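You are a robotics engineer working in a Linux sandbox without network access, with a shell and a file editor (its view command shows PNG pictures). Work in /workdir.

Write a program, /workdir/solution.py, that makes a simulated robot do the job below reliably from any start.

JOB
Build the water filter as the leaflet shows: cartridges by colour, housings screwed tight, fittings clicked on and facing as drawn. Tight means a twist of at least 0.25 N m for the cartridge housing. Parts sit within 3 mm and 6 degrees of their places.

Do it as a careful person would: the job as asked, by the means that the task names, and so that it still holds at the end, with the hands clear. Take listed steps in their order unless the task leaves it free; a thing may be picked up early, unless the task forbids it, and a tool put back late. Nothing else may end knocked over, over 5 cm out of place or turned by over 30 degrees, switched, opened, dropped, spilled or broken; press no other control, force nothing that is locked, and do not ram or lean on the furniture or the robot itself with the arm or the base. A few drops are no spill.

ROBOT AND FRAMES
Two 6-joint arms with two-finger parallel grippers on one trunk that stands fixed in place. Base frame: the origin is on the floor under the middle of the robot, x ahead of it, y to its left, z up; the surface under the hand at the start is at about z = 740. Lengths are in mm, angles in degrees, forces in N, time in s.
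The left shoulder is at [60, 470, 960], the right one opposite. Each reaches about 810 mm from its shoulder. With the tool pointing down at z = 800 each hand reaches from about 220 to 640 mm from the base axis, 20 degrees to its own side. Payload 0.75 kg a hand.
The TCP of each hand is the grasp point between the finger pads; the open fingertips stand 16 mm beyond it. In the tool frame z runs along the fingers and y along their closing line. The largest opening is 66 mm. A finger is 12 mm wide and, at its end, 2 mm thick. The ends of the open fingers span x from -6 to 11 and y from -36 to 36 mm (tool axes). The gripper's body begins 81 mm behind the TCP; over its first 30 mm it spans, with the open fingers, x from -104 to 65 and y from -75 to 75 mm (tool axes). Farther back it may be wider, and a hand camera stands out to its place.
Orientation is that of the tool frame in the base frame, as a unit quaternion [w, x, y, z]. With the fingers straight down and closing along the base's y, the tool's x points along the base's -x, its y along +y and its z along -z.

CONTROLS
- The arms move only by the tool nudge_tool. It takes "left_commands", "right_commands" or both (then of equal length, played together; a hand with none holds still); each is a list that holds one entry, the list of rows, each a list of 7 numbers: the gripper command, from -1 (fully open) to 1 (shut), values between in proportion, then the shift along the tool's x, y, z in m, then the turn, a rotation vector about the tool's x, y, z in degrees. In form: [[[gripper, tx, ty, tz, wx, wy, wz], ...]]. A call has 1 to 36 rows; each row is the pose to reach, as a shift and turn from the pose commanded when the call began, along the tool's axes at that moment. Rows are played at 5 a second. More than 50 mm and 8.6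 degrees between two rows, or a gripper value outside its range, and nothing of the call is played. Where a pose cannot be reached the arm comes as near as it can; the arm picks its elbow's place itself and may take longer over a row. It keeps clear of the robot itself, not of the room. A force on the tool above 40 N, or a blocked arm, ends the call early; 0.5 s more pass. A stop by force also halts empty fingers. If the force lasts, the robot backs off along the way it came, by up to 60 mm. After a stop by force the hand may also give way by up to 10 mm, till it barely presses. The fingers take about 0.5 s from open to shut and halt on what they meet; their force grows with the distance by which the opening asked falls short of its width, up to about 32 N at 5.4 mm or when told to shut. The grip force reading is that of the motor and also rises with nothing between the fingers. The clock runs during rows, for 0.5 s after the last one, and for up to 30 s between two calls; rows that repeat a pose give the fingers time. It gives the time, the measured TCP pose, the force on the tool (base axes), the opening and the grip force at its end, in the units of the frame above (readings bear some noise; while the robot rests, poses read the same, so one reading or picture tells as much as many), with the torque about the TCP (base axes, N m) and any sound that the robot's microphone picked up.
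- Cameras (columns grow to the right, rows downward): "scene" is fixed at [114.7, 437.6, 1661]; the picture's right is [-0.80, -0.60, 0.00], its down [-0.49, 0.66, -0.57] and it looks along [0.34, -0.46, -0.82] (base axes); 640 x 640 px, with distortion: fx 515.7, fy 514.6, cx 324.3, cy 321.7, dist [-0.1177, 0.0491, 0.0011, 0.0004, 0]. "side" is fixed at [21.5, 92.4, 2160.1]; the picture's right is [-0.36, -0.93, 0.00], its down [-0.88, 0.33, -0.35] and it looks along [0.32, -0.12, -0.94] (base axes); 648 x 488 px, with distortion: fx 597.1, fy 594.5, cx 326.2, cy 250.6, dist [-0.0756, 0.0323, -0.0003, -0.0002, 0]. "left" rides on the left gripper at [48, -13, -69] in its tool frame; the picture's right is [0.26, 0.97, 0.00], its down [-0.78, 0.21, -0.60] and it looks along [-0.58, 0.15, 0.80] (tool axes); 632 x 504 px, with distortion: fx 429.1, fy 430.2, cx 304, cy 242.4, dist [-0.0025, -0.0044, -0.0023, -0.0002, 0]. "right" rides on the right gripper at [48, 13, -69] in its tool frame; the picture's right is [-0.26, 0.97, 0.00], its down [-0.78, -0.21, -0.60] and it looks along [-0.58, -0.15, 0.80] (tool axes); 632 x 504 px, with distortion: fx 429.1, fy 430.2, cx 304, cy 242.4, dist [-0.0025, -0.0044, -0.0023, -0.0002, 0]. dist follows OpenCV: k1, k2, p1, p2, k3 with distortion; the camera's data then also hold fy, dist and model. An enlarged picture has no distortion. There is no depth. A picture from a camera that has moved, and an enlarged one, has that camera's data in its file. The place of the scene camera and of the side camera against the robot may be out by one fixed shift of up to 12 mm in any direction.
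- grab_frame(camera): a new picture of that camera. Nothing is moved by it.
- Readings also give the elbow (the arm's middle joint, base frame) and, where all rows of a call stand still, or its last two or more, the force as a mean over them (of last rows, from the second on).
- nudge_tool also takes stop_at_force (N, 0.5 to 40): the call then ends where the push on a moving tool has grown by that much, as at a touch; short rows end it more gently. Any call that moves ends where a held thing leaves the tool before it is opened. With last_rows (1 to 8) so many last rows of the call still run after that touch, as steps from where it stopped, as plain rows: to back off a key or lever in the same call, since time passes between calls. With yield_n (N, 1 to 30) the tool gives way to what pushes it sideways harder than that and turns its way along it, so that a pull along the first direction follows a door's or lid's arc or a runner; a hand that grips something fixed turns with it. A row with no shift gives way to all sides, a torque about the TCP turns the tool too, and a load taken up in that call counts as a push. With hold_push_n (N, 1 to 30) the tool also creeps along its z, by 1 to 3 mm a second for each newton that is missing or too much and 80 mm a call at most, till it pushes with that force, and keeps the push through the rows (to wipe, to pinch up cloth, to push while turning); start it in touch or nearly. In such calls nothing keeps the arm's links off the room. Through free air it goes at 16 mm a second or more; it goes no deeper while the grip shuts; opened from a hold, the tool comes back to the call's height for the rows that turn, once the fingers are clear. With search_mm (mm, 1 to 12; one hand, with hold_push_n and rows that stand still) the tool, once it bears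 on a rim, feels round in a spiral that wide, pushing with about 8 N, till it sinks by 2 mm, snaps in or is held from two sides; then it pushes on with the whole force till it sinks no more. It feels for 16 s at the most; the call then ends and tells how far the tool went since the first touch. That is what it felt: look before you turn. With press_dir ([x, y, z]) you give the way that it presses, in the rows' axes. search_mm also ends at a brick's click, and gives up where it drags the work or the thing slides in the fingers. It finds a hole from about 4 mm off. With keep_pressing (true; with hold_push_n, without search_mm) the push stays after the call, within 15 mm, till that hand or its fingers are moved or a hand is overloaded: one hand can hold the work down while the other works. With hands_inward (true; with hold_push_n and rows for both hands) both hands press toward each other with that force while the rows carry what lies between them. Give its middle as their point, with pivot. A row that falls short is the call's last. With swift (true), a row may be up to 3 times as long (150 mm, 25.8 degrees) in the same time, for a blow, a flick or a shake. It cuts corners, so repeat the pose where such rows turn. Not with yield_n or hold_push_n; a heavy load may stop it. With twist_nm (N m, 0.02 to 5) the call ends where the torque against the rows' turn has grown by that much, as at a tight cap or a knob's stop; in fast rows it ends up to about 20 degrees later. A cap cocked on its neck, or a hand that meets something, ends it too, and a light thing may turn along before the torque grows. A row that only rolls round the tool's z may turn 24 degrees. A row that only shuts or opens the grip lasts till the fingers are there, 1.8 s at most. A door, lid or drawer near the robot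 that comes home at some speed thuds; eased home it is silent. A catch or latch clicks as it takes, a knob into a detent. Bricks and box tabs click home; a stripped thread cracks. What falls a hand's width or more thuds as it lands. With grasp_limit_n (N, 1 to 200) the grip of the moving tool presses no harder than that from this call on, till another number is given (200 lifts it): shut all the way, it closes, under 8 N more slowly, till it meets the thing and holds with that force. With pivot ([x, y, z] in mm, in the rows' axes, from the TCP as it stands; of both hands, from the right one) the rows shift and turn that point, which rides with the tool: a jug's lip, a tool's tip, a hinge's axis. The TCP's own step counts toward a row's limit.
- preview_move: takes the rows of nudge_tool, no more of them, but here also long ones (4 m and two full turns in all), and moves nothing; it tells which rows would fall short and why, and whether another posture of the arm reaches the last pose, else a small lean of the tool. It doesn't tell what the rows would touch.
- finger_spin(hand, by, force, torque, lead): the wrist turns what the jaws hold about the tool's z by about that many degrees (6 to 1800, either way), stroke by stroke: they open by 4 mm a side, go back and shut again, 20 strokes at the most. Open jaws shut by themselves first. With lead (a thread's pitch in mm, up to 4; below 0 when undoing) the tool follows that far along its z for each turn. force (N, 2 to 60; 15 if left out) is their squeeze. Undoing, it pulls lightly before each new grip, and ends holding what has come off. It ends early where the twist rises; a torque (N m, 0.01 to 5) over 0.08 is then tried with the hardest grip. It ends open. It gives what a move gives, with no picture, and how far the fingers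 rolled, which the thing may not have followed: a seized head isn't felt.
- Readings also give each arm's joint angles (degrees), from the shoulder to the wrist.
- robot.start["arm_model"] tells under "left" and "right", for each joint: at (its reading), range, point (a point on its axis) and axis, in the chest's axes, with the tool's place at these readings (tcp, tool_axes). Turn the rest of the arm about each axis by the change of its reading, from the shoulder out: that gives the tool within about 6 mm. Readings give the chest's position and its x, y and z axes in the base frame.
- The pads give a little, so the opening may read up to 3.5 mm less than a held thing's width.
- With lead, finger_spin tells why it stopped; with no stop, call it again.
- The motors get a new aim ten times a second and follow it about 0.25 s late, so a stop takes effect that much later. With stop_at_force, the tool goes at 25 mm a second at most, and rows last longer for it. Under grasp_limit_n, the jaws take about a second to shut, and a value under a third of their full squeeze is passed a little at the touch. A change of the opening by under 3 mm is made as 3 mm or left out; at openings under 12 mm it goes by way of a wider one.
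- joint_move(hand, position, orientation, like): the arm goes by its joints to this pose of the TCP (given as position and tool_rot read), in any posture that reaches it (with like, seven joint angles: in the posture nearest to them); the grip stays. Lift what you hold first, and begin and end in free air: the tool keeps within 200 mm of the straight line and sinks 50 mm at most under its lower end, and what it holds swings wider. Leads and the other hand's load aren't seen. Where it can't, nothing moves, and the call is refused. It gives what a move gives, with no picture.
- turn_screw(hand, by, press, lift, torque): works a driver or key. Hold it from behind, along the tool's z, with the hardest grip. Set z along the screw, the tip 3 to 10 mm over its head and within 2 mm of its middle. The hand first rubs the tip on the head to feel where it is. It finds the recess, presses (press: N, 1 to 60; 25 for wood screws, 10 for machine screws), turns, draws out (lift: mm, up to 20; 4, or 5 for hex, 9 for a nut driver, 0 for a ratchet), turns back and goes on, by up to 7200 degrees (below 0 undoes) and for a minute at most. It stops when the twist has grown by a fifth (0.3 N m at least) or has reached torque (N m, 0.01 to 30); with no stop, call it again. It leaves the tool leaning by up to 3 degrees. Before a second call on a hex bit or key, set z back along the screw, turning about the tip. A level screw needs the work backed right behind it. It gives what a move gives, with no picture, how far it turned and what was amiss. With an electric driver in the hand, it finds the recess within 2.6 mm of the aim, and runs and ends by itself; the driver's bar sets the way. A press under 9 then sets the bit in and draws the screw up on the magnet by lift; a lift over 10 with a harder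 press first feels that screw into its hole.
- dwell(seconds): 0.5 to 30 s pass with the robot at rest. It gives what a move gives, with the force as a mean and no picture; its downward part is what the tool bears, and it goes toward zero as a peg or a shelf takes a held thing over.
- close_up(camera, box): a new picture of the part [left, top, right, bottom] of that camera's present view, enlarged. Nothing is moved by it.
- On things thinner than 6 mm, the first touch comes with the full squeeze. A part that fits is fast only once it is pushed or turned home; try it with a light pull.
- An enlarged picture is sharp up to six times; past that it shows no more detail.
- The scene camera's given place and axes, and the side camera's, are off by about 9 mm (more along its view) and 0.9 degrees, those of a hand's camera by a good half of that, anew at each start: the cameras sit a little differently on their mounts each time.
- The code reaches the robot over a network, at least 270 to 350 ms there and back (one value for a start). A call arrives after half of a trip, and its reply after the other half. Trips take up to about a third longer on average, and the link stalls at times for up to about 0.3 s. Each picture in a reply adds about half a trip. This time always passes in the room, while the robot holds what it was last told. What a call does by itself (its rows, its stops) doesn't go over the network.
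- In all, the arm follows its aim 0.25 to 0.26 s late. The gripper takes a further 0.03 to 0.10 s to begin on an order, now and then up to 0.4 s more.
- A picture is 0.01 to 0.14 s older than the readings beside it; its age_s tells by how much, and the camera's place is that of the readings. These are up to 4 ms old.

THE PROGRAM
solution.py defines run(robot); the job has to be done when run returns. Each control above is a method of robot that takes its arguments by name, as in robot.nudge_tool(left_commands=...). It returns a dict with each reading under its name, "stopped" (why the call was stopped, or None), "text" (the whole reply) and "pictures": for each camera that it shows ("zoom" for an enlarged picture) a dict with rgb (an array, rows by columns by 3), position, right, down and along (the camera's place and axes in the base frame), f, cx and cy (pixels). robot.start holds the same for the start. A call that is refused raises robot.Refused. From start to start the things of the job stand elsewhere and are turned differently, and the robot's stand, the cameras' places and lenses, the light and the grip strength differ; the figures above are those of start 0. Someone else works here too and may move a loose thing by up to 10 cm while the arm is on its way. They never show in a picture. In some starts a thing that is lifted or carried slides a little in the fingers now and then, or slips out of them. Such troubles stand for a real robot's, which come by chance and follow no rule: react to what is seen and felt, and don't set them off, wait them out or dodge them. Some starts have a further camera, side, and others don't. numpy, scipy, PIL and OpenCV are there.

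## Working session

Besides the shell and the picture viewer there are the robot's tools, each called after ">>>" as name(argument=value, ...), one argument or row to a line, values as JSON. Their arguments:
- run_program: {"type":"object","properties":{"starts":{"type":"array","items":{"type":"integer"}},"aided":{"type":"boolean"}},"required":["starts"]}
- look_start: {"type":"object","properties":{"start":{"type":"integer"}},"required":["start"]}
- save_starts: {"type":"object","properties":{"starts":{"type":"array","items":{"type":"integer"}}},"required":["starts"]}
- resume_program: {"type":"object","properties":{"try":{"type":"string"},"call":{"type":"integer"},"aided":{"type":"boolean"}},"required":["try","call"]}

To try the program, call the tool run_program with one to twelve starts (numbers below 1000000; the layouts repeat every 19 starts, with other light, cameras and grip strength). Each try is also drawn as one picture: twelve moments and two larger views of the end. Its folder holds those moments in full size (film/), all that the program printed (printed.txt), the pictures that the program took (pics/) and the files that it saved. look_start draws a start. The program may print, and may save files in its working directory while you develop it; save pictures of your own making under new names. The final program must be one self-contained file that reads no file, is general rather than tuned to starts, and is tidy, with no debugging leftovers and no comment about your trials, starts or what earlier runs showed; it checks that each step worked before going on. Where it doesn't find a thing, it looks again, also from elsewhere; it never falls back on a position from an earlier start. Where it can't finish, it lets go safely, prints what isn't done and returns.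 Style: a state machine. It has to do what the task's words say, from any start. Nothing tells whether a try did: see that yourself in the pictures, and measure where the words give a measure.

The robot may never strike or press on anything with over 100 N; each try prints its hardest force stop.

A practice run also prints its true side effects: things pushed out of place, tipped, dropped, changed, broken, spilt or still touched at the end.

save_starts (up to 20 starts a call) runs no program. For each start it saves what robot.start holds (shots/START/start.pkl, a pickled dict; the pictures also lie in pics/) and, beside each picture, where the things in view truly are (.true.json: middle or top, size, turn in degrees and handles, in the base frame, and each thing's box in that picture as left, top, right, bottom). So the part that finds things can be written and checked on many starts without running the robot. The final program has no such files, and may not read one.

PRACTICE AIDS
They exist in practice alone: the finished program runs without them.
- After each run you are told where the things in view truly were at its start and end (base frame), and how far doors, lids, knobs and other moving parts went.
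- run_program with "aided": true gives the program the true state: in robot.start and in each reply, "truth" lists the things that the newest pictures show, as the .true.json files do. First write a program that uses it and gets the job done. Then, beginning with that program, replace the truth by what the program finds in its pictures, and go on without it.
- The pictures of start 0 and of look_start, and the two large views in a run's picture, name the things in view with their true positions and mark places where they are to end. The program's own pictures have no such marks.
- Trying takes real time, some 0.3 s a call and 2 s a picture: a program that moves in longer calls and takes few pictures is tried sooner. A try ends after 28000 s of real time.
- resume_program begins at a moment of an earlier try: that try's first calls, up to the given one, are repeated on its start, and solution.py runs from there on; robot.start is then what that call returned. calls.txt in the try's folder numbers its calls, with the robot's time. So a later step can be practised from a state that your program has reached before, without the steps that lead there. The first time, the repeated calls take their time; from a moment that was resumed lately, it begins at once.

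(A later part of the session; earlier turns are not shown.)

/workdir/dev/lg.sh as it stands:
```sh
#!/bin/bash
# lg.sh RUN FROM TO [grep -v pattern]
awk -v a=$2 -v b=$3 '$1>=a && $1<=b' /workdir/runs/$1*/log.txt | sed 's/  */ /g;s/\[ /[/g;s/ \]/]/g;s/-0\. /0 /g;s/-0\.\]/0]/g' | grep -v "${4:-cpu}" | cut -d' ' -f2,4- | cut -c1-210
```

>>> run_program(
  starts=[33,34,37,46],
)

```text
start 33: the program ran to its end; ended at 898 s after 441 calls; force stops 0; side effects: none; picture: runs/041_start33/film.png
truly, at the start (base frame, mm): water filter base middle [490.0, 50.0, 770.0], turned -90.0 degrees; housing seal middle [562.0, 443.0, 766.0], turned -80.0 degrees; sediment cartridge middle [359.0, 231.0, 782.0], turned 21.0 degrees; cartridge plug middle [368.0, 396.0, 750.0], turned 105.0 degrees; housing seal middle [573.0, 376.0, 766.0], turned -80.0 degrees; carbon cartridge middle [321.0, 73.0, 782.0], turned 115.0 degrees; cartridge plug middle [696.0, 451.0, 750.0], turned 18.0 degrees; housing seal middle [585.0, 309.0, 766.0], turned -80.0 degrees; resin cartridge middle [407.0, 292.0, 782.0], turned -163.0 degrees; cartridge plug middle [646.0, 187.0, 750.0], turned 130.0 degrees; inlet strainer middle [307.0, 388.0, 751.0], turned 83.0 degrees; chrome collar middle [314.0, -197.0, 744.0], turned 113.0 degrees; chrome collar middle [595.0, -384.0, 744.0], turned 170.0 degrees; cartridge housing middle [613.0, -151.0, 768.0], turned -23.0 degrees; cartridge housing middle [612.0, -251.0, 768.0], turned -170.0 degrees; cartridge housing middle [420.0, -195.0, 796.0], turned -88.0 degrees
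truly, at the end (base frame, mm): water filter base middle [490.0, 50.0, 770.0], turned -90.0 degrees; housing seal middle [562.0, 443.0, 766.0], turned -80.0 degrees; sediment cartridge middle [359.0, 231.0, 782.0], turned 21.0 degrees; cartridge plug middle [368.0, 396.0, 750.0], turned 105.0 degrees; housing seal middle [573.0, 376.0, 766.0], turned -80.0 degrees; carbon cartridge middle [321.0, 73.0, 782.0], turned 115.0 degrees; cartridge plug middle [696.0, 451.0, 750.0], turned 18.0 degrees; housing seal middle [585.0, 309.0, 766.0], turned -80.0 degrees; resin cartridge middle [407.0, 292.0, 782.0], turned -163.0 degrees; cartridge plug middle [646.0, 187.0, 750.0], turned 130.0 degrees; inlet strainer middle [307.0, 388.0, 751.0], turned 83.0 degrees; chrome collar middle [460.0, -102.0, 774.0], turned 73.0 degrees; chrome collar middle [521.0, -102.0, 774.0], turned 57.0 degrees; cartridge housing middle [613.0, -151.0, 768.0], turned -23.0 degrees; cartridge housing middle [612.0, -251.0, 768.0], turned -170.0 degrees; cartridge housing middle [420.0, -195.0, 796.0], turned -88.0 degrees
Setback: the faucet does not go on.
Setback: the faucet does not go on.
Setback: the faucet does not go on.
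Not done: step 9: faucet, step 9: cap.
seated 2 of 4 calls 441

start 34: the program ran to its end; ended at 670 s after 320 calls; force stops 0; side effects: none; picture: runs/041_start34/film.png
truly, at the start (base frame, mm): water filter base middle [560.0, -156.0, 770.0], turned -92.0 degrees; housing seal middle [553.0, 269.0, 766.0], turned -74.0 degrees; sediment cartridge middle [315.0, 54.0, 782.0], turned -129.0 degrees; cartridge plug middle [421.0, -83.0, 750.0], turned -29.0 degrees; housing seal middle [572.0, 203.0, 766.0], turned -74.0 degrees; carbon cartridge middle [355.0, -71.0, 782.0], turned -73.0 degrees; cartridge plug middle [456.0, 46.0, 750.0], turned 101.0 degrees; housing seal middle [590.0, 138.0, 766.0], turned -74.0 degrees; resin cartridge middle [392.0, 105.0, 782.0], turned 63.0 degrees; cartridge plug middle [704.0, 129.0, 750.0], turned -174.0 degrees; inlet strainer middle [444.0, -31.0, 751.0], turned 11.0 degrees; chrome collar middle [685.0, -251.0, 744.0], turned 81.0 degrees; chrome collar middle [318.0, -356.0, 744.0], turned -52.0 degrees; cartridge housing middle [595.0, -394.0, 796.0], turned -89.0 degrees; cartridge housing middle [672.0, -521.0, 768.0], turned 57.0 degrees; cartridge housing middle [511.0, -394.0, 796.0], turned -95.0 degrees
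truly, at the end (base frame, mm): water filter base middle [560.0, -156.0, 770.0], turned -92.0 degrees; housing seal middle [553.0, 269.0, 766.0], turned -74.0 degrees; sediment cartridge middle [315.0, 54.0, 782.0], turned -129.0 degrees; cartridge plug middle [421.0, -83.0, 750.0], turned -29.0 degrees; housing seal middle [572.0, 203.0, 766.0], turned -74.0 degrees; carbon cartridge middle [355.0, -71.0, 782.0], turned -73.0 degrees; cartridge plug middle [456.0, 46.0, 750.0], turned 101.0 degrees; housing seal middle [590.0, 138.0, 766.0], turned -74.0 degrees; resin cartridge middle [392.0, 105.0, 782.0], turned 63.0 degrees; cartridge plug middle [704.0, 129.0, 750.0], turned -174.0 degrees; inlet strainer middle [444.0, -31.0, 751.0], turned 11.0 degrees; chrome collar middle [525.0, -308.0, 774.0], turned 29.0 degrees; chrome collar middle [586.0, -309.0, 774.0], turned 116.0 degrees; cartridge housing middle [595.0, -394.0, 796.0], turned -89.0 degrees; cartridge housing middle [672.0, -521.0, 768.0], turned 57.0 degrees; cartridge housing middle [510.0, -394.0, 796.0], turned -95.0 degrees
Setback: the faucet does not click.
Setback: the faucet is not seen in the fingers.
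Setback: the faucet does not go on.
Setback: the hand is held up.
Setback: the faucet is not where it was.
Not done: step 9: faucet, step 9: cap.
seated 2 of 4 calls 320

start 37: the program ran to its end; ended at 932 s after 451 calls; force stops 0; side effects: none; picture: runs/041_start37/film.png
truly, at the start (base frame, mm): water filter base middle [481.0, 4.0, 770.0], turned -84.0 degrees; housing seal middle [529.0, 389.0, 766.0], turned -90.0 degrees; sediment cartridge middle [293.0, 110.0, 782.0], turned 53.0 degrees; cartridge plug middle [373.0, 48.0, 750.0], turned -120.0 degrees; housing seal middle [529.0, 321.0, 766.0], turned -90.0 degrees; carbon cartridge middle [361.0, 224.0, 782.0], turned -124.0 degrees; cartridge plug middle [299.0, 207.0, 750.0], turned -179.0 degrees; housing seal middle [529.0, 253.0, 766.0], turned -90.0 degrees; resin cartridge middle [379.0, 294.0, 782.0], turned 167.0 degrees; cartridge plug middle [612.0, 282.0, 750.0], turned -63.0 degrees; inlet strainer middle [599.0, 357.0, 748.0], turned -54.0 degrees; chrome collar middle [356.0, -451.0, 744.0], turned 141.0 degrees; chrome collar middle [428.0, -232.0, 744.0], turned 70.0 degrees; cartridge housing middle [624.0, -247.0, 768.0], turned 97.0 degrees; cartridge housing middle [621.0, -435.0, 768.0], turned -159.0 degrees; cartridge housing middle [538.0, -260.0, 796.0], turned -113.0 degrees
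truly, at the end (base frame, mm): water filter base middle [481.0, 4.0, 770.0], turned -84.0 degrees; housing seal middle [529.0, 389.0, 766.0], turned -90.0 degrees; sediment cartridge middle [293.0, 110.0, 782.0], turned 53.0 degrees; cartridge plug middle [373.0, 48.0, 750.0], turned -120.0 degrees; housing seal middle [529.0, 321.0, 766.0], turned -90.0 degrees; carbon cartridge middle [361.0, 224.0, 782.0], turned -124.0 degrees; cartridge plug middle [299.0, 207.0, 750.0], turned -179.0 degrees; housing seal middle [529.0, 253.0, 766.0], turned -90.0 degrees; resin cartridge middle [379.0, 294.0, 782.0], turned 167.0 degrees; cartridge plug middle [612.0, 282.0, 750.0], turned -63.0 degrees; inlet strainer middle [599.0, 357.0, 748.0], turned -54.0 degrees; chrome collar middle [467.0, -150.0, 774.0], turned 36.0 degrees; chrome collar middle [527.0, -144.0, 774.0], turned -81.0 degrees; cartridge housing middle [624.0, -247.0, 768.0], turned 97.0 degrees; cartridge housing middle [621.0, -435.0, 768.0], turned -159.0 degrees; cartridge housing middle [538.0, -260.0, 796.0], turned -113.0 degrees
Setback: the faucet does not go on.
Setback: the faucet does not go on.
The water filter is built.
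seated 4 of 4 calls 451

start 46: the program ran to its end; ended at 544 s after 249 calls; force stops 0; side effects: none; picture: runs/041_start46/film.png
truly, at the start (base frame, mm): water filter base middle [490.0, 0.0, 770.0], turned -90.0 degrees; housing seal middle [530.0, 400.0, 766.0], turned -87.0 degrees; sediment cartridge middle [283.0, 218.0, 782.0], turned -47.0 degrees; cartridge plug middle [505.0, 475.0, 750.0], turned 99.0 degrees; housing seal middle [533.0, 332.0, 766.0], turned -87.0 degrees; carbon cartridge middle [365.0, 133.0, 782.0], turned 51.0 degrees; cartridge plug middle [359.0, 456.0, 750.0], turned 101.0 degrees; housing seal middle [536.0, 264.0, 766.0], turned -87.0 degrees; resin cartridge middle [392.0, 316.0, 782.0], turned -93.0 degrees; cartridge plug middle [732.0, 392.0, 750.0], turned -20.0 degrees; inlet strainer middle [308.0, 48.0, 751.0], turned 114.0 degrees; chrome collar middle [359.0, 62.0, 744.0], turned 94.0 degrees; chrome collar middle [356.0, -434.0, 744.0], turned -122.0 degrees; cartridge housing middle [564.0, -252.0, 768.0], turned -19.0 degrees; cartridge housing middle [583.0, -398.0, 768.0], turned 106.0 degrees; cartridge housing middle [390.0, -226.0, 796.0], turned -90.0 degrees
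truly, at the end (base frame, mm): water filter base middle [490.0, 0.0, 770.0], turned -90.0 degrees; housing seal middle [530.0, 400.0, 766.0], turned -87.0 degrees; sediment cartridge middle [283.0, 218.0, 782.0], turned -47.0 degrees; cartridge plug middle [505.0, 475.0, 750.0], turned 99.0 degrees; housing seal middle [533.0, 332.0, 766.0], turned -87.0 degrees; carbon cartridge middle [365.0, 133.0, 782.0], turned 51.0 degrees; cartridge plug middle [359.0, 456.0, 750.0], turned 101.0 degrees; housing seal middle [536.0, 264.0, 766.0], turned -87.0 degrees; resin cartridge middle [392.0, 316.0, 782.0], turned -93.0 degrees; cartridge plug middle [732.0, 392.0, 750.0], turned -20.0 degrees; inlet strainer middle [308.0, 48.0, 751.0], turned 114.0 degrees; chrome collar middle [460.0, -152.0, 774.0], turned -167.0 degrees; chrome collar middle [520.0, -152.0, 774.0], turned 107.0 degrees; cartridge housing middle [564.0, -252.0, 768.0], turned -19.0 degrees; cartridge housing middle [583.0, -398.0, 768.0], turned 106.0 degrees; cartridge housing middle [390.0, -226.0, 796.0], turned -90.0 degrees
The water filter is built.
seated 4 of 4 calls 249
```

```bash
cd /workdir; cat > dev/ev.sh <<'E'
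#!/bin/bash
# ev.sh RUN FROM TO : events, with the last 'lower' of each run of them
/workdir/dev/lg.sh $1 ${2:-0} ${3:-99999} "cpu\|jaws\|bring\|rel \|found\|^[0-9]* left\|^[0-9]* right\|workdir${4:+\\|$4}" | awk '/lower/{last=$0; next} {if(last){print last; last=""}; print}' | cut -c1-150
E
chmod +x dev/ev.sh; grep -h scene runs/041*/log.txt; dev/ev.sh 041_start33 120 260 | head -70
```

```text
  71   199 scene True q0.81 s1.00 [-1.6  1.8 16.3 -1.5 -1.5 -1.1]
  72   202 scene True q0.91 s1.00 [-1.3 -5.1 16.8 -0.2 -0.9  0.1]
  72   209 scene True q0.92 s1.00 [-13.6  18.4  19.   -1.1  -0.3   0.2]
  71   194 scene True q0.82 s1.00 [ -0.7 -11.1  20.   -0.2   0.6  -0.6]
124 lower -2.0 F0.0 [0.3 0.3 -0.3 -0.1 0.2 0] F [3.3 3.3 12.5] w 33.8
128 host base q0.85 s0.46 n1 [-0.4 0. -0.2 -0.1 0.1 0]
128 check collar True q0.81 s0.72 [0.5 0.3 0 -1.1 -0.7 0.]
128 TRANSFER faucet right from [508. -386. 753.] tilt 98 lean 38 w 10.8 -> STAND [462. -284. 750.] tilt 0 lean 60 cost 8.9
131 observe faucet q0.59 s0.48 n11 [1.2 0.2 -3.4 3.7 -5. 1.6]
139 load faucet q0.41/0.58 s0.55 [2.4 -2.2 -4. -1.6 0.6 -0.7] w 9.9
141 load faucet q0.43/0.73 s0.75 [3. -1.9 0.8 2.3 0. -3.2] w 9.9
141 host stand q0.91 s0.30 n1 [1.4 -1. -0.3 0. 0. 0.]
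143 load faucet q0.76 s0.72 [0.2 -0.6 -0.2 0. 0. -0.1] w 9.9
143 host stand q0.91 s0.28 n1 [1.3 -1. -0.2 0. 0.1 0.]
148 lower -2.0 F0.0 [2.6 1.4 4.4 0.5 -0.5 0.] F [-10.1 -1.5 12.7] w 9.9
150 load faucet q0.77 s0.72 [-0.1 -0.7 0 -0.7 0.1 -0.6] w 9.9
150 host stand q0.88 s0.28 n1 [2.3 -1.2 -0.4 0. 0.1 0.]
154 lower 0.4 F0.0 [0.8 0.3 4.9 0.1 0. -0.2] F [-9.2 -0.8 7.1] w 9.9
156 load faucet q0.76 s0.71 [-0.1 -0.5 0 -0.2 -0.1 -0.1] w 9.9
156 host stand q0.86 s0.28 n1 [3. -1.2 -0.4 0 0.1 0.]
160 lower 0.7 F0.0 [0.8 0.4 4.9 0.3 -0.2 -0.3] F [-3.2 -0.2 7.1] w 9.9
162 load faucet q0.76 s0.72 [0.2 -0.1 0.1 -0.1 -0.2 0.] w 9.9
162 host stand q0.91 s0.28 n1 [3.7 -1.3 -0.5 0 0.1 0.]
167 lower -2.0 F0.0 [2.1 1.3 4.8 0.3 -0.4 -0.2] F [-9.4 -1.9 12.] w 9.9
169 load faucet q0.77 s0.72 [-0.2 -0.4 0.1 -0.6 0.2 -0.5] w 9.9
169 host stand q0.88 s0.28 n1 [5.3 -0.4 -0.5 0 0. 0.]
176 lower 1.1 F0.0 [1.7 1. 5. 0.3 -0.1 -0.1] F [-10.2 -1. 9.2] w 9.9
178 load faucet q0.78 s0.72 [0.2 -0.2 0 -0.1 0 -0.2] w 9.9
178 host stand q0.91 s0.27 n4 [7.4 -0.9 0. 0.1 0.1 0.]
182 lower -2.0 F0.0 [2.7 1.3 4.4 0.5 -0.3 -0.3] F [-9.9 -2.9 11.4] w 9.9
184 load faucet q0.73 s0.72 [0 -0.6 0. -0.8 0.1 0.] w 9.9
184 host stand q0.92 s0.27 n4 [9.1 0.3 -0.3 0. 0.2 -6.]
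189 lower -2.0 F0.0 [1.7 1. 4.7 0.2 -0.2 -0.2] F [-10.8 -0.4 10.5] w 9.9
191 load faucet q0.75 s0.75 [0 -0.3 0.1 -0.5 0.1 -0.5] w 9.9
191 host stand q0.89 s0.33 n4 [10.2 -0.6 0.1 0.1 0.1 -2.]
193 lower 14.0 F0.0 [3.6 0. 19.4 0.2 -0.3 -0.7] F [-3.8 -2.5 6.9] w 9.9
195 load faucet q0.76 s0.74 [0.3 -0.2 0. -0.2 -0.2 0.1] w 9.9
195 host stand q0.91 s0.30 n4 [10.2 -0.7 0. 0.1 0.1 -2.]
200 lower -2.0 F0.0 [2.3 0.6 4.2 0.3 -0.4 -0.1] F [-8.7 -1. 11.8] w 9.9
202 load faucet q0.74 s0.75 [-0.2 -0.5 0.1 -0.6 0. -0.4] w 9.9
202 host stand q0.91 s0.30 n4 [10.7 -0.6 0. 0.1 0.1 -2.]
204 lower 13.6 F0.0 [0.8 1.4 18.3 0.2 0.3 -0.3] F [-8.9 -0.2 9.] w 9.9
206 load faucet q0.75 s0.74 [0.1 -0.2 0 0. -0.1 0.] w 9.9
206 host stand q0.89 s0.31 n4 [11.2 -0.9 -0.1 0.1 0.2 -6.]
206 MISHAP set_down the faucet does not go on
206 RECOVER
210 load faucet q0.36/0.58 s0.40 [6.7 4.1 0. 0 0.6 -2.] w 9.9
212 lower -3.0 F0.0 [0.6 0. -2. 0.1 -0.2 -0.1] F [-9.2 0.5 3.7] w 9.9
216 observe faucet q0.66 s0.49 n11 [-3.3 -5.5 3.5 -3.1 0.9 0.8]
216 TRANSFER faucet right from [661. -449. 755.] tilt 93 lean 33 w 10.8 -> STAND [462. -284. 750.] tilt 0 lean 60 cost 8.7
219 observe faucet q0.66 s0.50 n11 [-0.1 -0.7 1.2 -0.8 1.3 0]
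224 load faucet q0.62/0.79 s0.23 [4.1 0.5 15. 8.3 -5.4 -1.6] w 9.9
226 load faucet q0.44/0.47 s0.73 [0.4 0.3 0.4 -0.8 -0.2 -0.1] w 9.9
226 host stand q0.81 s0.49 n4 [11.4 -1.1 0.2 0.2 -0.2 4.]
228 load faucet q0.45/0.48 s0.70 [0.3 0.5 -0.3 0.2 0.5 -0.4] w 9.9
228 host stand q0.81 s0.39 n4 [11.4 -1.1 -0.1 0. -0.1 -6.]
231 lower 5.0 F0.0 [4.7 1.6 13.2 0.4 -0.9 -0.4] F [-3.6 -0.5 10.] w 9.9
233 load faucet q0.42/0.56 s0.79 [-0.5 0 0.4 -0.8 0.2 -0.3] w 9.9
233 host stand q0.77 s0.48 n4 [11.5 -1.4 0.2 0 -0.3 2.]
236 lower 7.2 F0.0 [2.9 1. 12.8 0.4 -0.2 -0.4] F [-7.4 1.1 9.4] w 9.9
238 load faucet q0.39/0.58 s0.74 [-2.5 6.7 -0.6 1.1 1.7 0.1] w 9.9
238 host stand q0.83 s0.41 n4 [11.5 -1.2 0.2 0.1 -0.1 -2.]
242 lower 7.7 F0.0 [1.4 0.6 11.6 0.3 0.3 -0.3] F [-6.1 -0.4 7.6] w 9.9
243 !! the right tool went since the first touch: [5.4, -5.4, -4.0]
244 !! stopped in row 2 (right hand): the force on the tool changed by as much as was asked; the commanded pose now lies on the row's line, as far alo
244 SEEK [5.2 -5.8 -3.8]
245 lower 2.4 F0.0 [4.8 1.1 7.4 1.2 -0.5 -0.7] F [6.5 -0.5 6.7] w 9.9
247 load faucet q0.32/0.70 s0.80 [2. 3.6 -0.1 -2.2 -1.4 2.6] w 9.9
247 host stand q0.79 s0.46 n4 [11.5 -1.2 0.1 0.1 -0.1 -2.]
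252 lower 3.0 F0.0 [1.5 0.2 7.1 0.3 0.1 -0.3] F [-6.8 0.2 7.4] w 9.9
254 load faucet q0.69/0.73 s0.82 [0 -0.6 0 -0.4 0.1 -0.1] w 9.9
254 host stand q0.74 s0.49 n4 [11.5 -1.3 0.4 0.1 -0.1 0]
258 lower 1.8 F0.0 [1.2 0.2 6.9 0.2 -0.1 0.] F [-7.5 -0.6 8.1] w 9.9
260 load faucet q0.69/0.75 s0.85 [-0.3 -0.7 0 -0.9 0.4 -0.1] w 9.9
```

```bash
cd /workdir && wc -l src/*.py && ls dev runs | tail -60
```

```text
   176 src/a_geometry.py
   236 src/b_shapes.py
   160 src/c_parts.py
   169 src/d_vision.py
   173 src/e_search.py
   204 src/f_arm.py
   104 src/g_calibration.py
   183 src/h_world.py
   214 src/i_planner.py
   356 src/j_skills.py
   304 src/k_job.py
  2279 total
008_start1
009_start1
010_start1
011_start1
012_start1
013_start1
014_start1
015_start1
016_start1
017_start1
018_start1
019_start1
020_start1
021_start1
022_start32
022_start33
022_start34
022_start35
022_start36
022_start37
022_start38
022_start43
022_start46
022_start47
023_start37
024_start32
024_start37
025_start32
025_start34
025_start37
025_start46
026_start37
027_start37
028_start37
029_start37
030_start37
031_start34
031_start37
032_start37
033_start32
033_start34
033_start37
033_start46
034_start32
034_start34
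034_start37
034_start46
035_start34
036_start46
037_start32
038_start32
038_start34
038_start37
038_start46
039_start46
040_start37
041_start33
041_start34
041_start37
041_start46
```

```bash
cd /workdir && cat src/j_skills.py
```

```text
# ---------------------------------------------------------------- skills

PARK = np.array([0, -50, 125, 0, 90, 0.0])
SURVEY = np.array([[19, 21, 72, -46, 95, -109], [7, 24, 59, -23, 102, -57], [-2, 4, 84, -11, 113, -24],
                   [-14, 9, 81, 27, 89, 102], [11, 17, 74, 27, 57, 95], [19, -11, 113, 45, 53, 82],
                   [42, 20, 66, 24, 99, 53], [20, 6, 88, 27, 103, 10]], float)
HELD = np.array([1.5] * 3 + [2.0] * 3)
SLIPPED = np.array([0.2] * 3 + [0.1] * 3)
SEATED = np.array([0.3] * 3 + [0.5, 0.5, 0.1])
FIXED = np.array([0.4, 0.4, 1, 8, 8, 4])
PECKS = np.vstack([np.zeros((4, 3)), round_z(0, 120, 240, 60, 180, 300) * 1.5])
SQUEEZE = {"seal": 10.0}
TIGHT = 0.38


def ascent(hand, q, level):
    """Joint readings on the way straight up to a level, the wrist kept as it is."""
    path = [q]
    while (rise := level - forward(hand, path[-1])[2, 3]) > 3 and len(path) < 20:
        J = jacobian(hand, path[-1])[:3, :3]
        step = np.linalg.solve(J.T @ J + 0.01 * np.eye(3), J[2] * min(rise, 25))
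        path.append(np.r_[np.clip(path[-1][:3] + step, *JOINT_RANGE[:3].T), q[3:]])
    return path


class Worker:
    """What the robot does with one arm at a time, while the other is parked."""

    def __init__(self, robot):
        self.rig, self.world = Rig(robot), World()
        self.arms = list(self.rig.arms.values())
        self.load = self.hold = self.gripped = None
        self.scene_known = False

    # Getting about

    def use(self, arm):
        if arm is not self.arm:
            self.travel(PARK)
            self.arm = arm

    def travel(self, goal):
        """Goes to joint readings: up, across at the lowest level that is clear, and down."""
        arm, hand = self.arm, self.arm.hand
        if joint_margin(goal) < -4:
            raise Mishap("a pose is out of reach")
        cloud = hand_cloud(hand, round(arm.width))[0]
        if self.load:
            cloud = np.vstack([cloud, apply(inverse(self.hold), self.load.shape.cloud)])
        terrain, routes = Terrain(self.world), []
        for level in np.arange(TABLE + 40, TABLE + 400, 25):
            up, down = ascent(hand, arm.q, level), ascent(hand, goal, level)
            across = np.linspace(up[-1], down[-1], int(stride(hand, up[-1], down[-1], 15)) + 2)
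            gap = min(terrain.gap(apply(arm.tool_at(across), cloud), 3).min(), forearm_gap(hand, across, terrain).min())
            routes.append((gap - 0.01 * level, up[1:] + down[::-1]))
            if gap > 25:
                break
        arm.follow(max(routes, key=lambda route: route[0])[1])

    def look_from(self, postures):
        views = []
        for q in postures:
            self.travel(q)
            views.append(self.arm.look())
        return views

    def look_round(self, point, count):
        """Pictures of a place from as different sides as the arm can get to."""
        arm, terrain = self.arm, Terrain(self.world)
        q = viewpoints(arm, point, [250, 320], [10, 25, 40, 52])
        tools = arm.tool_at(q)
        q = q[(tools[:, 2, 3] > TABLE + 165) & (tools[:, 0, 3] < 600) & (q[:, 2] < 138) & (q[:, 4] > 20)
              & (abs(q[:, 3]) < 100) & (abs(q[:, 5]) < 130)]
        q = q[terrain.gap(apply(arm.tool_at(q), arm.shape.cloud[::5]), 3).min(1, initial=99) > 25]
        chosen, tour = [], [arm.q]
        for _ in range(min(count, len(q))):
            apart = np.min([norm((q - other) * [2, 2, 1.5, 1, 1, 0.6]) for other in chosen or tour], 0)
            chosen.append(q[apart.argmax() if chosen else apart.argmin()])
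        while chosen:
            tour.append(chosen.pop(np.argmin([abs(other - tour[-1]).max() for other in chosen])))
        return self.look_from(tour[1:])

    # Looking closely

    def view_load(self):
        """A picture of the load. The faucet's thin, mirroring tube is better seen from afar."""
        if self.load.kind == "faucet" and self.scene_known:
            return self.rig.overlook(apply(self.load_pose, Z * 50), 120)
        return self.arm.look()

    def observe(self, thing, expected):
        """The pose of a loose thing that should rest before the hand's camera."""
        views, others, kind = [self.arm.look()], self.world.others(thing), thing.kind
        fit = judge(views, kind, expected, others)
        if fit.quality < 0.7:
            floor = np.r_[apply(expected, thing.shape.centre)[:2], apply(expected, thing.shape.cloud)[:, 2].min()]
            starts = [(expected, range(-30, 31, 6))] + [(shifted(rest, floor), range(0, 360, 10)) for rest in RESTS[kind]]
            other = best(judge(views, kind, T, others, 25, (0,) if kind in ROUND and abs(T[2, 2]) > 0.99 else turns)
                         for T, turns in starts)
            fit = other if other.quality > fit.quality + 0.08 else fit
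            fit = rocked(views, kind, fit, others)
        thing.pose = fit.pose if fit.quality > 0.45 else None
        if thing.pose is None:
            raise Mishap(f"the {kind} is not where it was")
        return fit.pose

    def regard_load(self, view):
        """Finds how the load sits in the fingers: as it was gripped, unless it has clearly slid."""
        shape, tool, others = self.load.shape, self.arm.tool, self.world.others()
        grip = apply(self.hold, TIP / 2)
        fit = fit_pose([view], shape, self.load_pose, HELD, others, anchor=tool @ inverse(self.gripped), pivot=grip)
        if fit.quality < 0.7:
            slips = [moved(np.eye(4), np.array([x, 0, z, 0, turn, 0.0]), TIP / 2)
                     for x, z, turn in product((-5, 0, 5), (-4, 0, 4), (-15, 0, 15))]
            slid = best(fit_pose([view], shape, tool @ slip @ inverse(self.hold), SLIPPED, others, pivot=grip) for slip in slips)
            if slid.quality > fit.quality + 0.15:
                fit, self.gripped = slid, inverse(slid.pose) @ tool
        if fit.quality > 0.4:
            self.hold = inverse(fit.pose) @ tool
        elif fit.seen > 0.4:
            raise Mishap(f"the {self.load.kind} is not seen in the fingers")

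    def regard_host(self, view, host):
        """The pose, as this view has it, of the base or of another thing that takes a part."""
        others = self.world.others(host) + ([(self.load.shape, self.load_pose)] if self.load else [])
        fit = fit_pose([view], host.shape, host.pose, FIXED, others, reach=5)
        if fit.quality < 0.55 and fit.seen < 0.15:
            return host.pose
        if fit.quality < 0.55:
            starts = search([view], host.shape, host.pose, 25, range(-6, 7, 2), others)
            pushed = best(fit_pose([view], host.shape, T, FIXED / 4, others) for _, T in starts)
            fit = pushed if pushed.quality > fit.quality + 0.15 else fit
        if fit.quality < 0.35:
            raise Mishap(f"the {host.kind} is not where it was")
        if host is self.world.base and norm(apply(fit.pose, host.shape.cloud) - apply(host.pose, host.shape.cloud)).max() > 2.5:
            self.world.move_base(fit.pose)
        return fit.pose

    def inspect(self, views, thing, wanted, released):
        """The fit of a part that has been let go, and whether it sits as wanted."""
        others = self.world.others(thing)
        fit = fit_pose(views, thing.shape, wanted, SEATED, others)
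        if fit.quality < 0.75:
            askew = [moved(wanted, np.r_[0, 0, 7, tilt * 15], wanted[:3, 3]) for tilt in round_z(*range(0, 360, 45))]
            other = best(fit_pose(views, thing.shape, T, SLIPPED / 4, others) for T in (released, *askew))
            fit = other if other.quality > fit.quality + 0.15 else fit
        miss = norm(difference(wanted, fit.pose)[:3])
        return fit, fit.quality > 0.45 and miss < 2.4 and angle(wanted[:3, 2], fit.pose[:3, 2]) < 5

    def line_up(self, host, local):
        """Looks at the load and at its host; returns the pose that the load is to get."""
        view = self.view_load()
        self.regard_load(view)
        return self.regard_host(view, host) @ local

    # Handling

    @property
    def load_pose(self):
        return self.arm.tool @ inverse(self.hold)

    def height_over(self, target):
        return self.load_pose[2, 3] - target[2, 3]

    def bring(self, target, shift, within=(1.5, 2)):
        self.arm.settle(shifted(target, shift) @ self.hold, inverse(self.hold)[:3, 3], within)

    def lower(self, target, height, force=0.0):
        self.arm.glide(shifted(target, Z * height) @ self.hold, free=False, push=-Z * force)

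    def pick(self, thing, transfer):
        self.use(transfer.arm)
        arm = self.arm
        self.rig.clicked = False
        arm.jaws(transfer.opening)
        self.travel(arm.joints(transfer.source @ transfer.hold @ pose(-Z * BACK)))
        source = self.observe(thing, transfer.source)
        change = difference(transfer.source, source, thing.shape.centre)
        if norm(change[:3]) > 7 or norm(change[3:]) > 9:
            return False
        tool = source @ transfer.hold
        arm.settle(tool @ pose(-Z * BACK / 2), within=(2.5, 4), way=tool[:3, 2])
        arm.settle(tool, within=(1.6, 1.2), way=tool[:3, 2])
        arm.jaws(0, SQUEEZE.get(thing.kind, 200.0), 6)
        if not -4.5 < arm.width - transfer.width < 3:
            self.let_go(transfer.opening)
            raise Mishap(f"the fingers missed the {thing.kind}")
        offset = inverse(transfer.hold) @ inverse(source) @ arm.tool
        self.hold = self.gripped = transfer.hold @ pose(-Y * offset[1, 3]) @ offset
        self.load, thing.pose = thing, None
        if thing.travel and source[2, 2] > 0.99:
            arm.glide(levelled(source, source[2, 3] + 2) @ self.hold, free=False)
        arm.glide(shifted(arm.tool, Z * (thing.travel + 25)))
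        thing.travel = 0.0
        self.regard_load(self.view_load())
        return True

    def let_go(self, opening):
        arm = self.arm
        if self.load:
            self.load.pose, self.load = self.load_pose, None
        arm.jaws(opening, rows=4)
        arm.glide(arm.tool @ pose(-Z * BACK))

    def back_off(self):
        """Lets go of whatever is between the fingers; a load that hangs in the air is lowered first."""
        arm = self.arm
        if self.load:
            drop = Terrain(self.world).gap(apply(self.load_pose, self.load.shape.cloud), 0).min()
            arm.glide(shifted(arm.tool, -Z * max(drop - 3, 0)), free=False)
        if self.load or arm.tool[2, 3] < TABLE + 160:
            lost = self.load
            self.let_go(min(arm.width + 12, OPEN))
            if lost:
                lost.pose = None

    def carry(self, transfer):
        """Brings the load over its place; returns the pose chosen there."""
        terrain = Terrain(self.world, transfer.places.host)
        places = Places([transfer.poses], transfer.places.travel)
        holds = np.array([self.hold, transfer.hold])
        actual, planned = places.costs(self.arm, holds, np.full(2, transfer.opening), terrain)[0].T
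        tools = transfer.poses @ self.hold
        cost = np.minimum(actual, planned + 2 + posture_cost(self.arm, tools)
                          + posture_cost(self.arm, shifted(tools, Z * (places.travel + 25))))
        if cost.min() == np.inf:
            raise Mishap(f"the {self.load.kind} sits badly in the fingers")
        target = transfer.poses[cost.argmin()]
        self.travel(self.arm.joints(shifted(target, Z * (places.travel + 25)) @ self.hold))
        return target

    def set_down(self, target):
        self.regard_load(self.view_load())
        self.bring(target, Z * 6, (3, 3))
        self.lower(target, -3)
        self.arm.relax()

    def sink(self, target):
        """Lowers the load bit by bit till it rests on something; returns its height over the target."""
        height = self.height_over(target)
        while height > -2 and self.height_over(target) < height + 3.2:
            height = max(height - 5.5, -2)
            self.lower(target, height)
        return self.height_over(target)

    def insert(self, host, local, travel, entry):
        """Lowers the load onto or into its host; it is clear of it at travel, and fits closely below entry."""
        target = self.line_up(host, local)
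        for height in sorted({travel, entry}, reverse=True):
            self.bring(target, Z * (height + 6))
            target = self.line_up(host, local)
        inside = min(4, 0.55 * entry)
        for count, peck in enumerate(PECKS):
            self.bring(target, peck + Z * (entry + 3.5), (1.8, 1.8))
            if self.sink(shifted(target, peck)) > entry - 3 and count % 3 == 2:
                self.arm.seek()
                if self.height_over(target) < entry - 3:
                    self.sink(target)
            if self.height_over(target) < inside:
                return target
            self.arm.glide(shifted(target, Z * (entry + 7)) @ self.hold)
            self.gripped = self.hold
            target = self.line_up(host, local)
        raise Mishap(f"the {self.load.kind} does not go on")

    def push_home(self, target, forces):
        """Pushes with one force after the other till the load clicks."""
        target = pose(np.r_[self.load_pose[:2, 3], target[2, 3]], target[:3, :3])
        for force in forces:
            if not self.rig.clicked:
                self.lower(target, -3, force)

    def poise_seal(self, local):
        """Holds the seal level over its boss, the inner fingertip just clear of the boss's top."""
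        base = self.world.base
        self.bring(self.line_up(base, local), Z * 16)
        target = self.line_up(base, local)
        lowest = apply(target @ self.hold, fingers_shape(6).cloud)[:, 2].min()
        self.arm.settle(shifted(target, Z * (TABLE + DECK + 15.6 - lowest)) @ self.hold, inverse(self.hold)[:3, 3],
                        (0.8, 1.8), tries=8)

    def press_seal(self, place, R):
        """Comes down with a finger on each side of the boss and presses the seal onto the deck."""
        arm = self.arm
        arm.jaws(48)
        tool = pose(place[:3, 3] - R @ TIP, R)
        self.travel(arm.joints(shifted(tool, Z * 50)))
        arm.settle(shifted(tool, Z * 36), within=(3, 4))
        arm.settle(shifted(tool, Z * 25), within=(1.5, 3))
        arm.glide(shifted(tool, Z * 5), free=False)
        arm.glide(arm.tool @ pose(-Z * BACK))

    def best_stroke(self, housing):
        """The arm and the tool poses of a long and easy clockwise stroke on a housing's cap."""
        holds = grasps("housing")[0] @ pose(X * TIP[0])
        holds = holds[(holds[:, 2, 3] > 90) & (holds[:, 2, 2] < -0.6)]
        poses = equivalents("housing", housing.pose)[::-1]
        terrain, options = Terrain(self.world, housing), []
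        for arm, count in product(self.arms, (19, 13, 10, 7, 5)):
            windows = (np.arange(len(poses))[:, None] + np.arange(count)) % len(poses)
            cost = Places([poses]).costs(arm, holds, np.full(len(holds), OPEN), terrain)[0][windows].max(1)
            q = arm.joints(poses[:, None] @ holds)[windows]
            cost[~(abs(np.diff(q, axis=1)).max((1, 3)) < 25)] = np.inf
            start, hold = np.unravel_index(cost.argmin(), cost.shape)
            options.append((cost.min() + 25 / count + 0.5 * (arm is not self.arm), arm, poses[windows[start]] @ holds[hold]))
        cost, arm, tools = min(options, key=lambda option: option[0])
        if cost == np.inf:
            raise Mishap("no arm can turn the housing")
        return arm, inverse(housing.pose) @ tools

    def screw(self, housing):
        """Turns a housing stroke by stroke; tells whether it has come tight."""
        arm, stroke = self.best_stroke(housing)
        self.use(arm)
        arm.jaws(OPEN)
        self.travel(arm.joints(housing.pose @ stroke[0] @ pose(-Z * BACK)))
        place = levelled(self.regard_host(arm.look(), housing), housing.pose[2, 3] + 3)
        arm.settle(place @ stroke[0] @ pose(-Z * BACK / 2), within=(1.5, 3))
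        twists, tight = [], False
        for turned_so_far in range(0, 1200, 10 * len(stroke) - 10):
            arm.settle(place @ stroke[0], within=(1.2, 2))
            arm.jaws(0, rows=5)
            if abs(arm.width - 55) > 4:
                raise Mishap("the fingers missed the housing")
            place = self.centred(place)
            tools = place @ stroke
            done, tight = self.turn(tools, 3 if turned_so_far < 450 else 1, twists)
            arm.relax()
            place = self.centred(place)
            arm.jaws(OPEN)
            if tight:
                break
            arm.follow(arm.joints(place @ stroke[done::-1]))
        arm.glide(arm.tool @ pose(-Z * BACK))
        return tight

    def centred(self, place):
        """A place moved to midway between the shut fingers."""
        tool = self.arm.tool
        across = unit(tool[:3, 1] * [1, 1, 0])
        return shifted(place, across * np.clip((tool[:3, 3] - place[:3, 3]) @ across, -3, 3))

    def turn(self, tools, pace, twists):
        """One stroke, so many poses at a time, under a light push. The twist is measured against that
        of the free thread; returns the last pose reached and whether the twist was that of a tight one."""
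        path = [moved(a, difference(a, b) * share, a[:3, 3]) for a, b in zip(tools, tools[1:]) for share in (0.5, 1)]
        for first in range(0, len(path), 2 * pace):
            self.arm.follow(self.arm.joints(np.array(path[first:first + 2 * pace])), push=-Z * 3)
            twists.append(self.arm.torque[2])
            over = np.array(twists[-3:]) - min(np.median(twists), 0.2)
            if over[-1] > TIGHT or (len(over) == 3 and over.min() > 0.75 * TIGHT):
                return first // 2, True
        return len(tools) - 1, False
```

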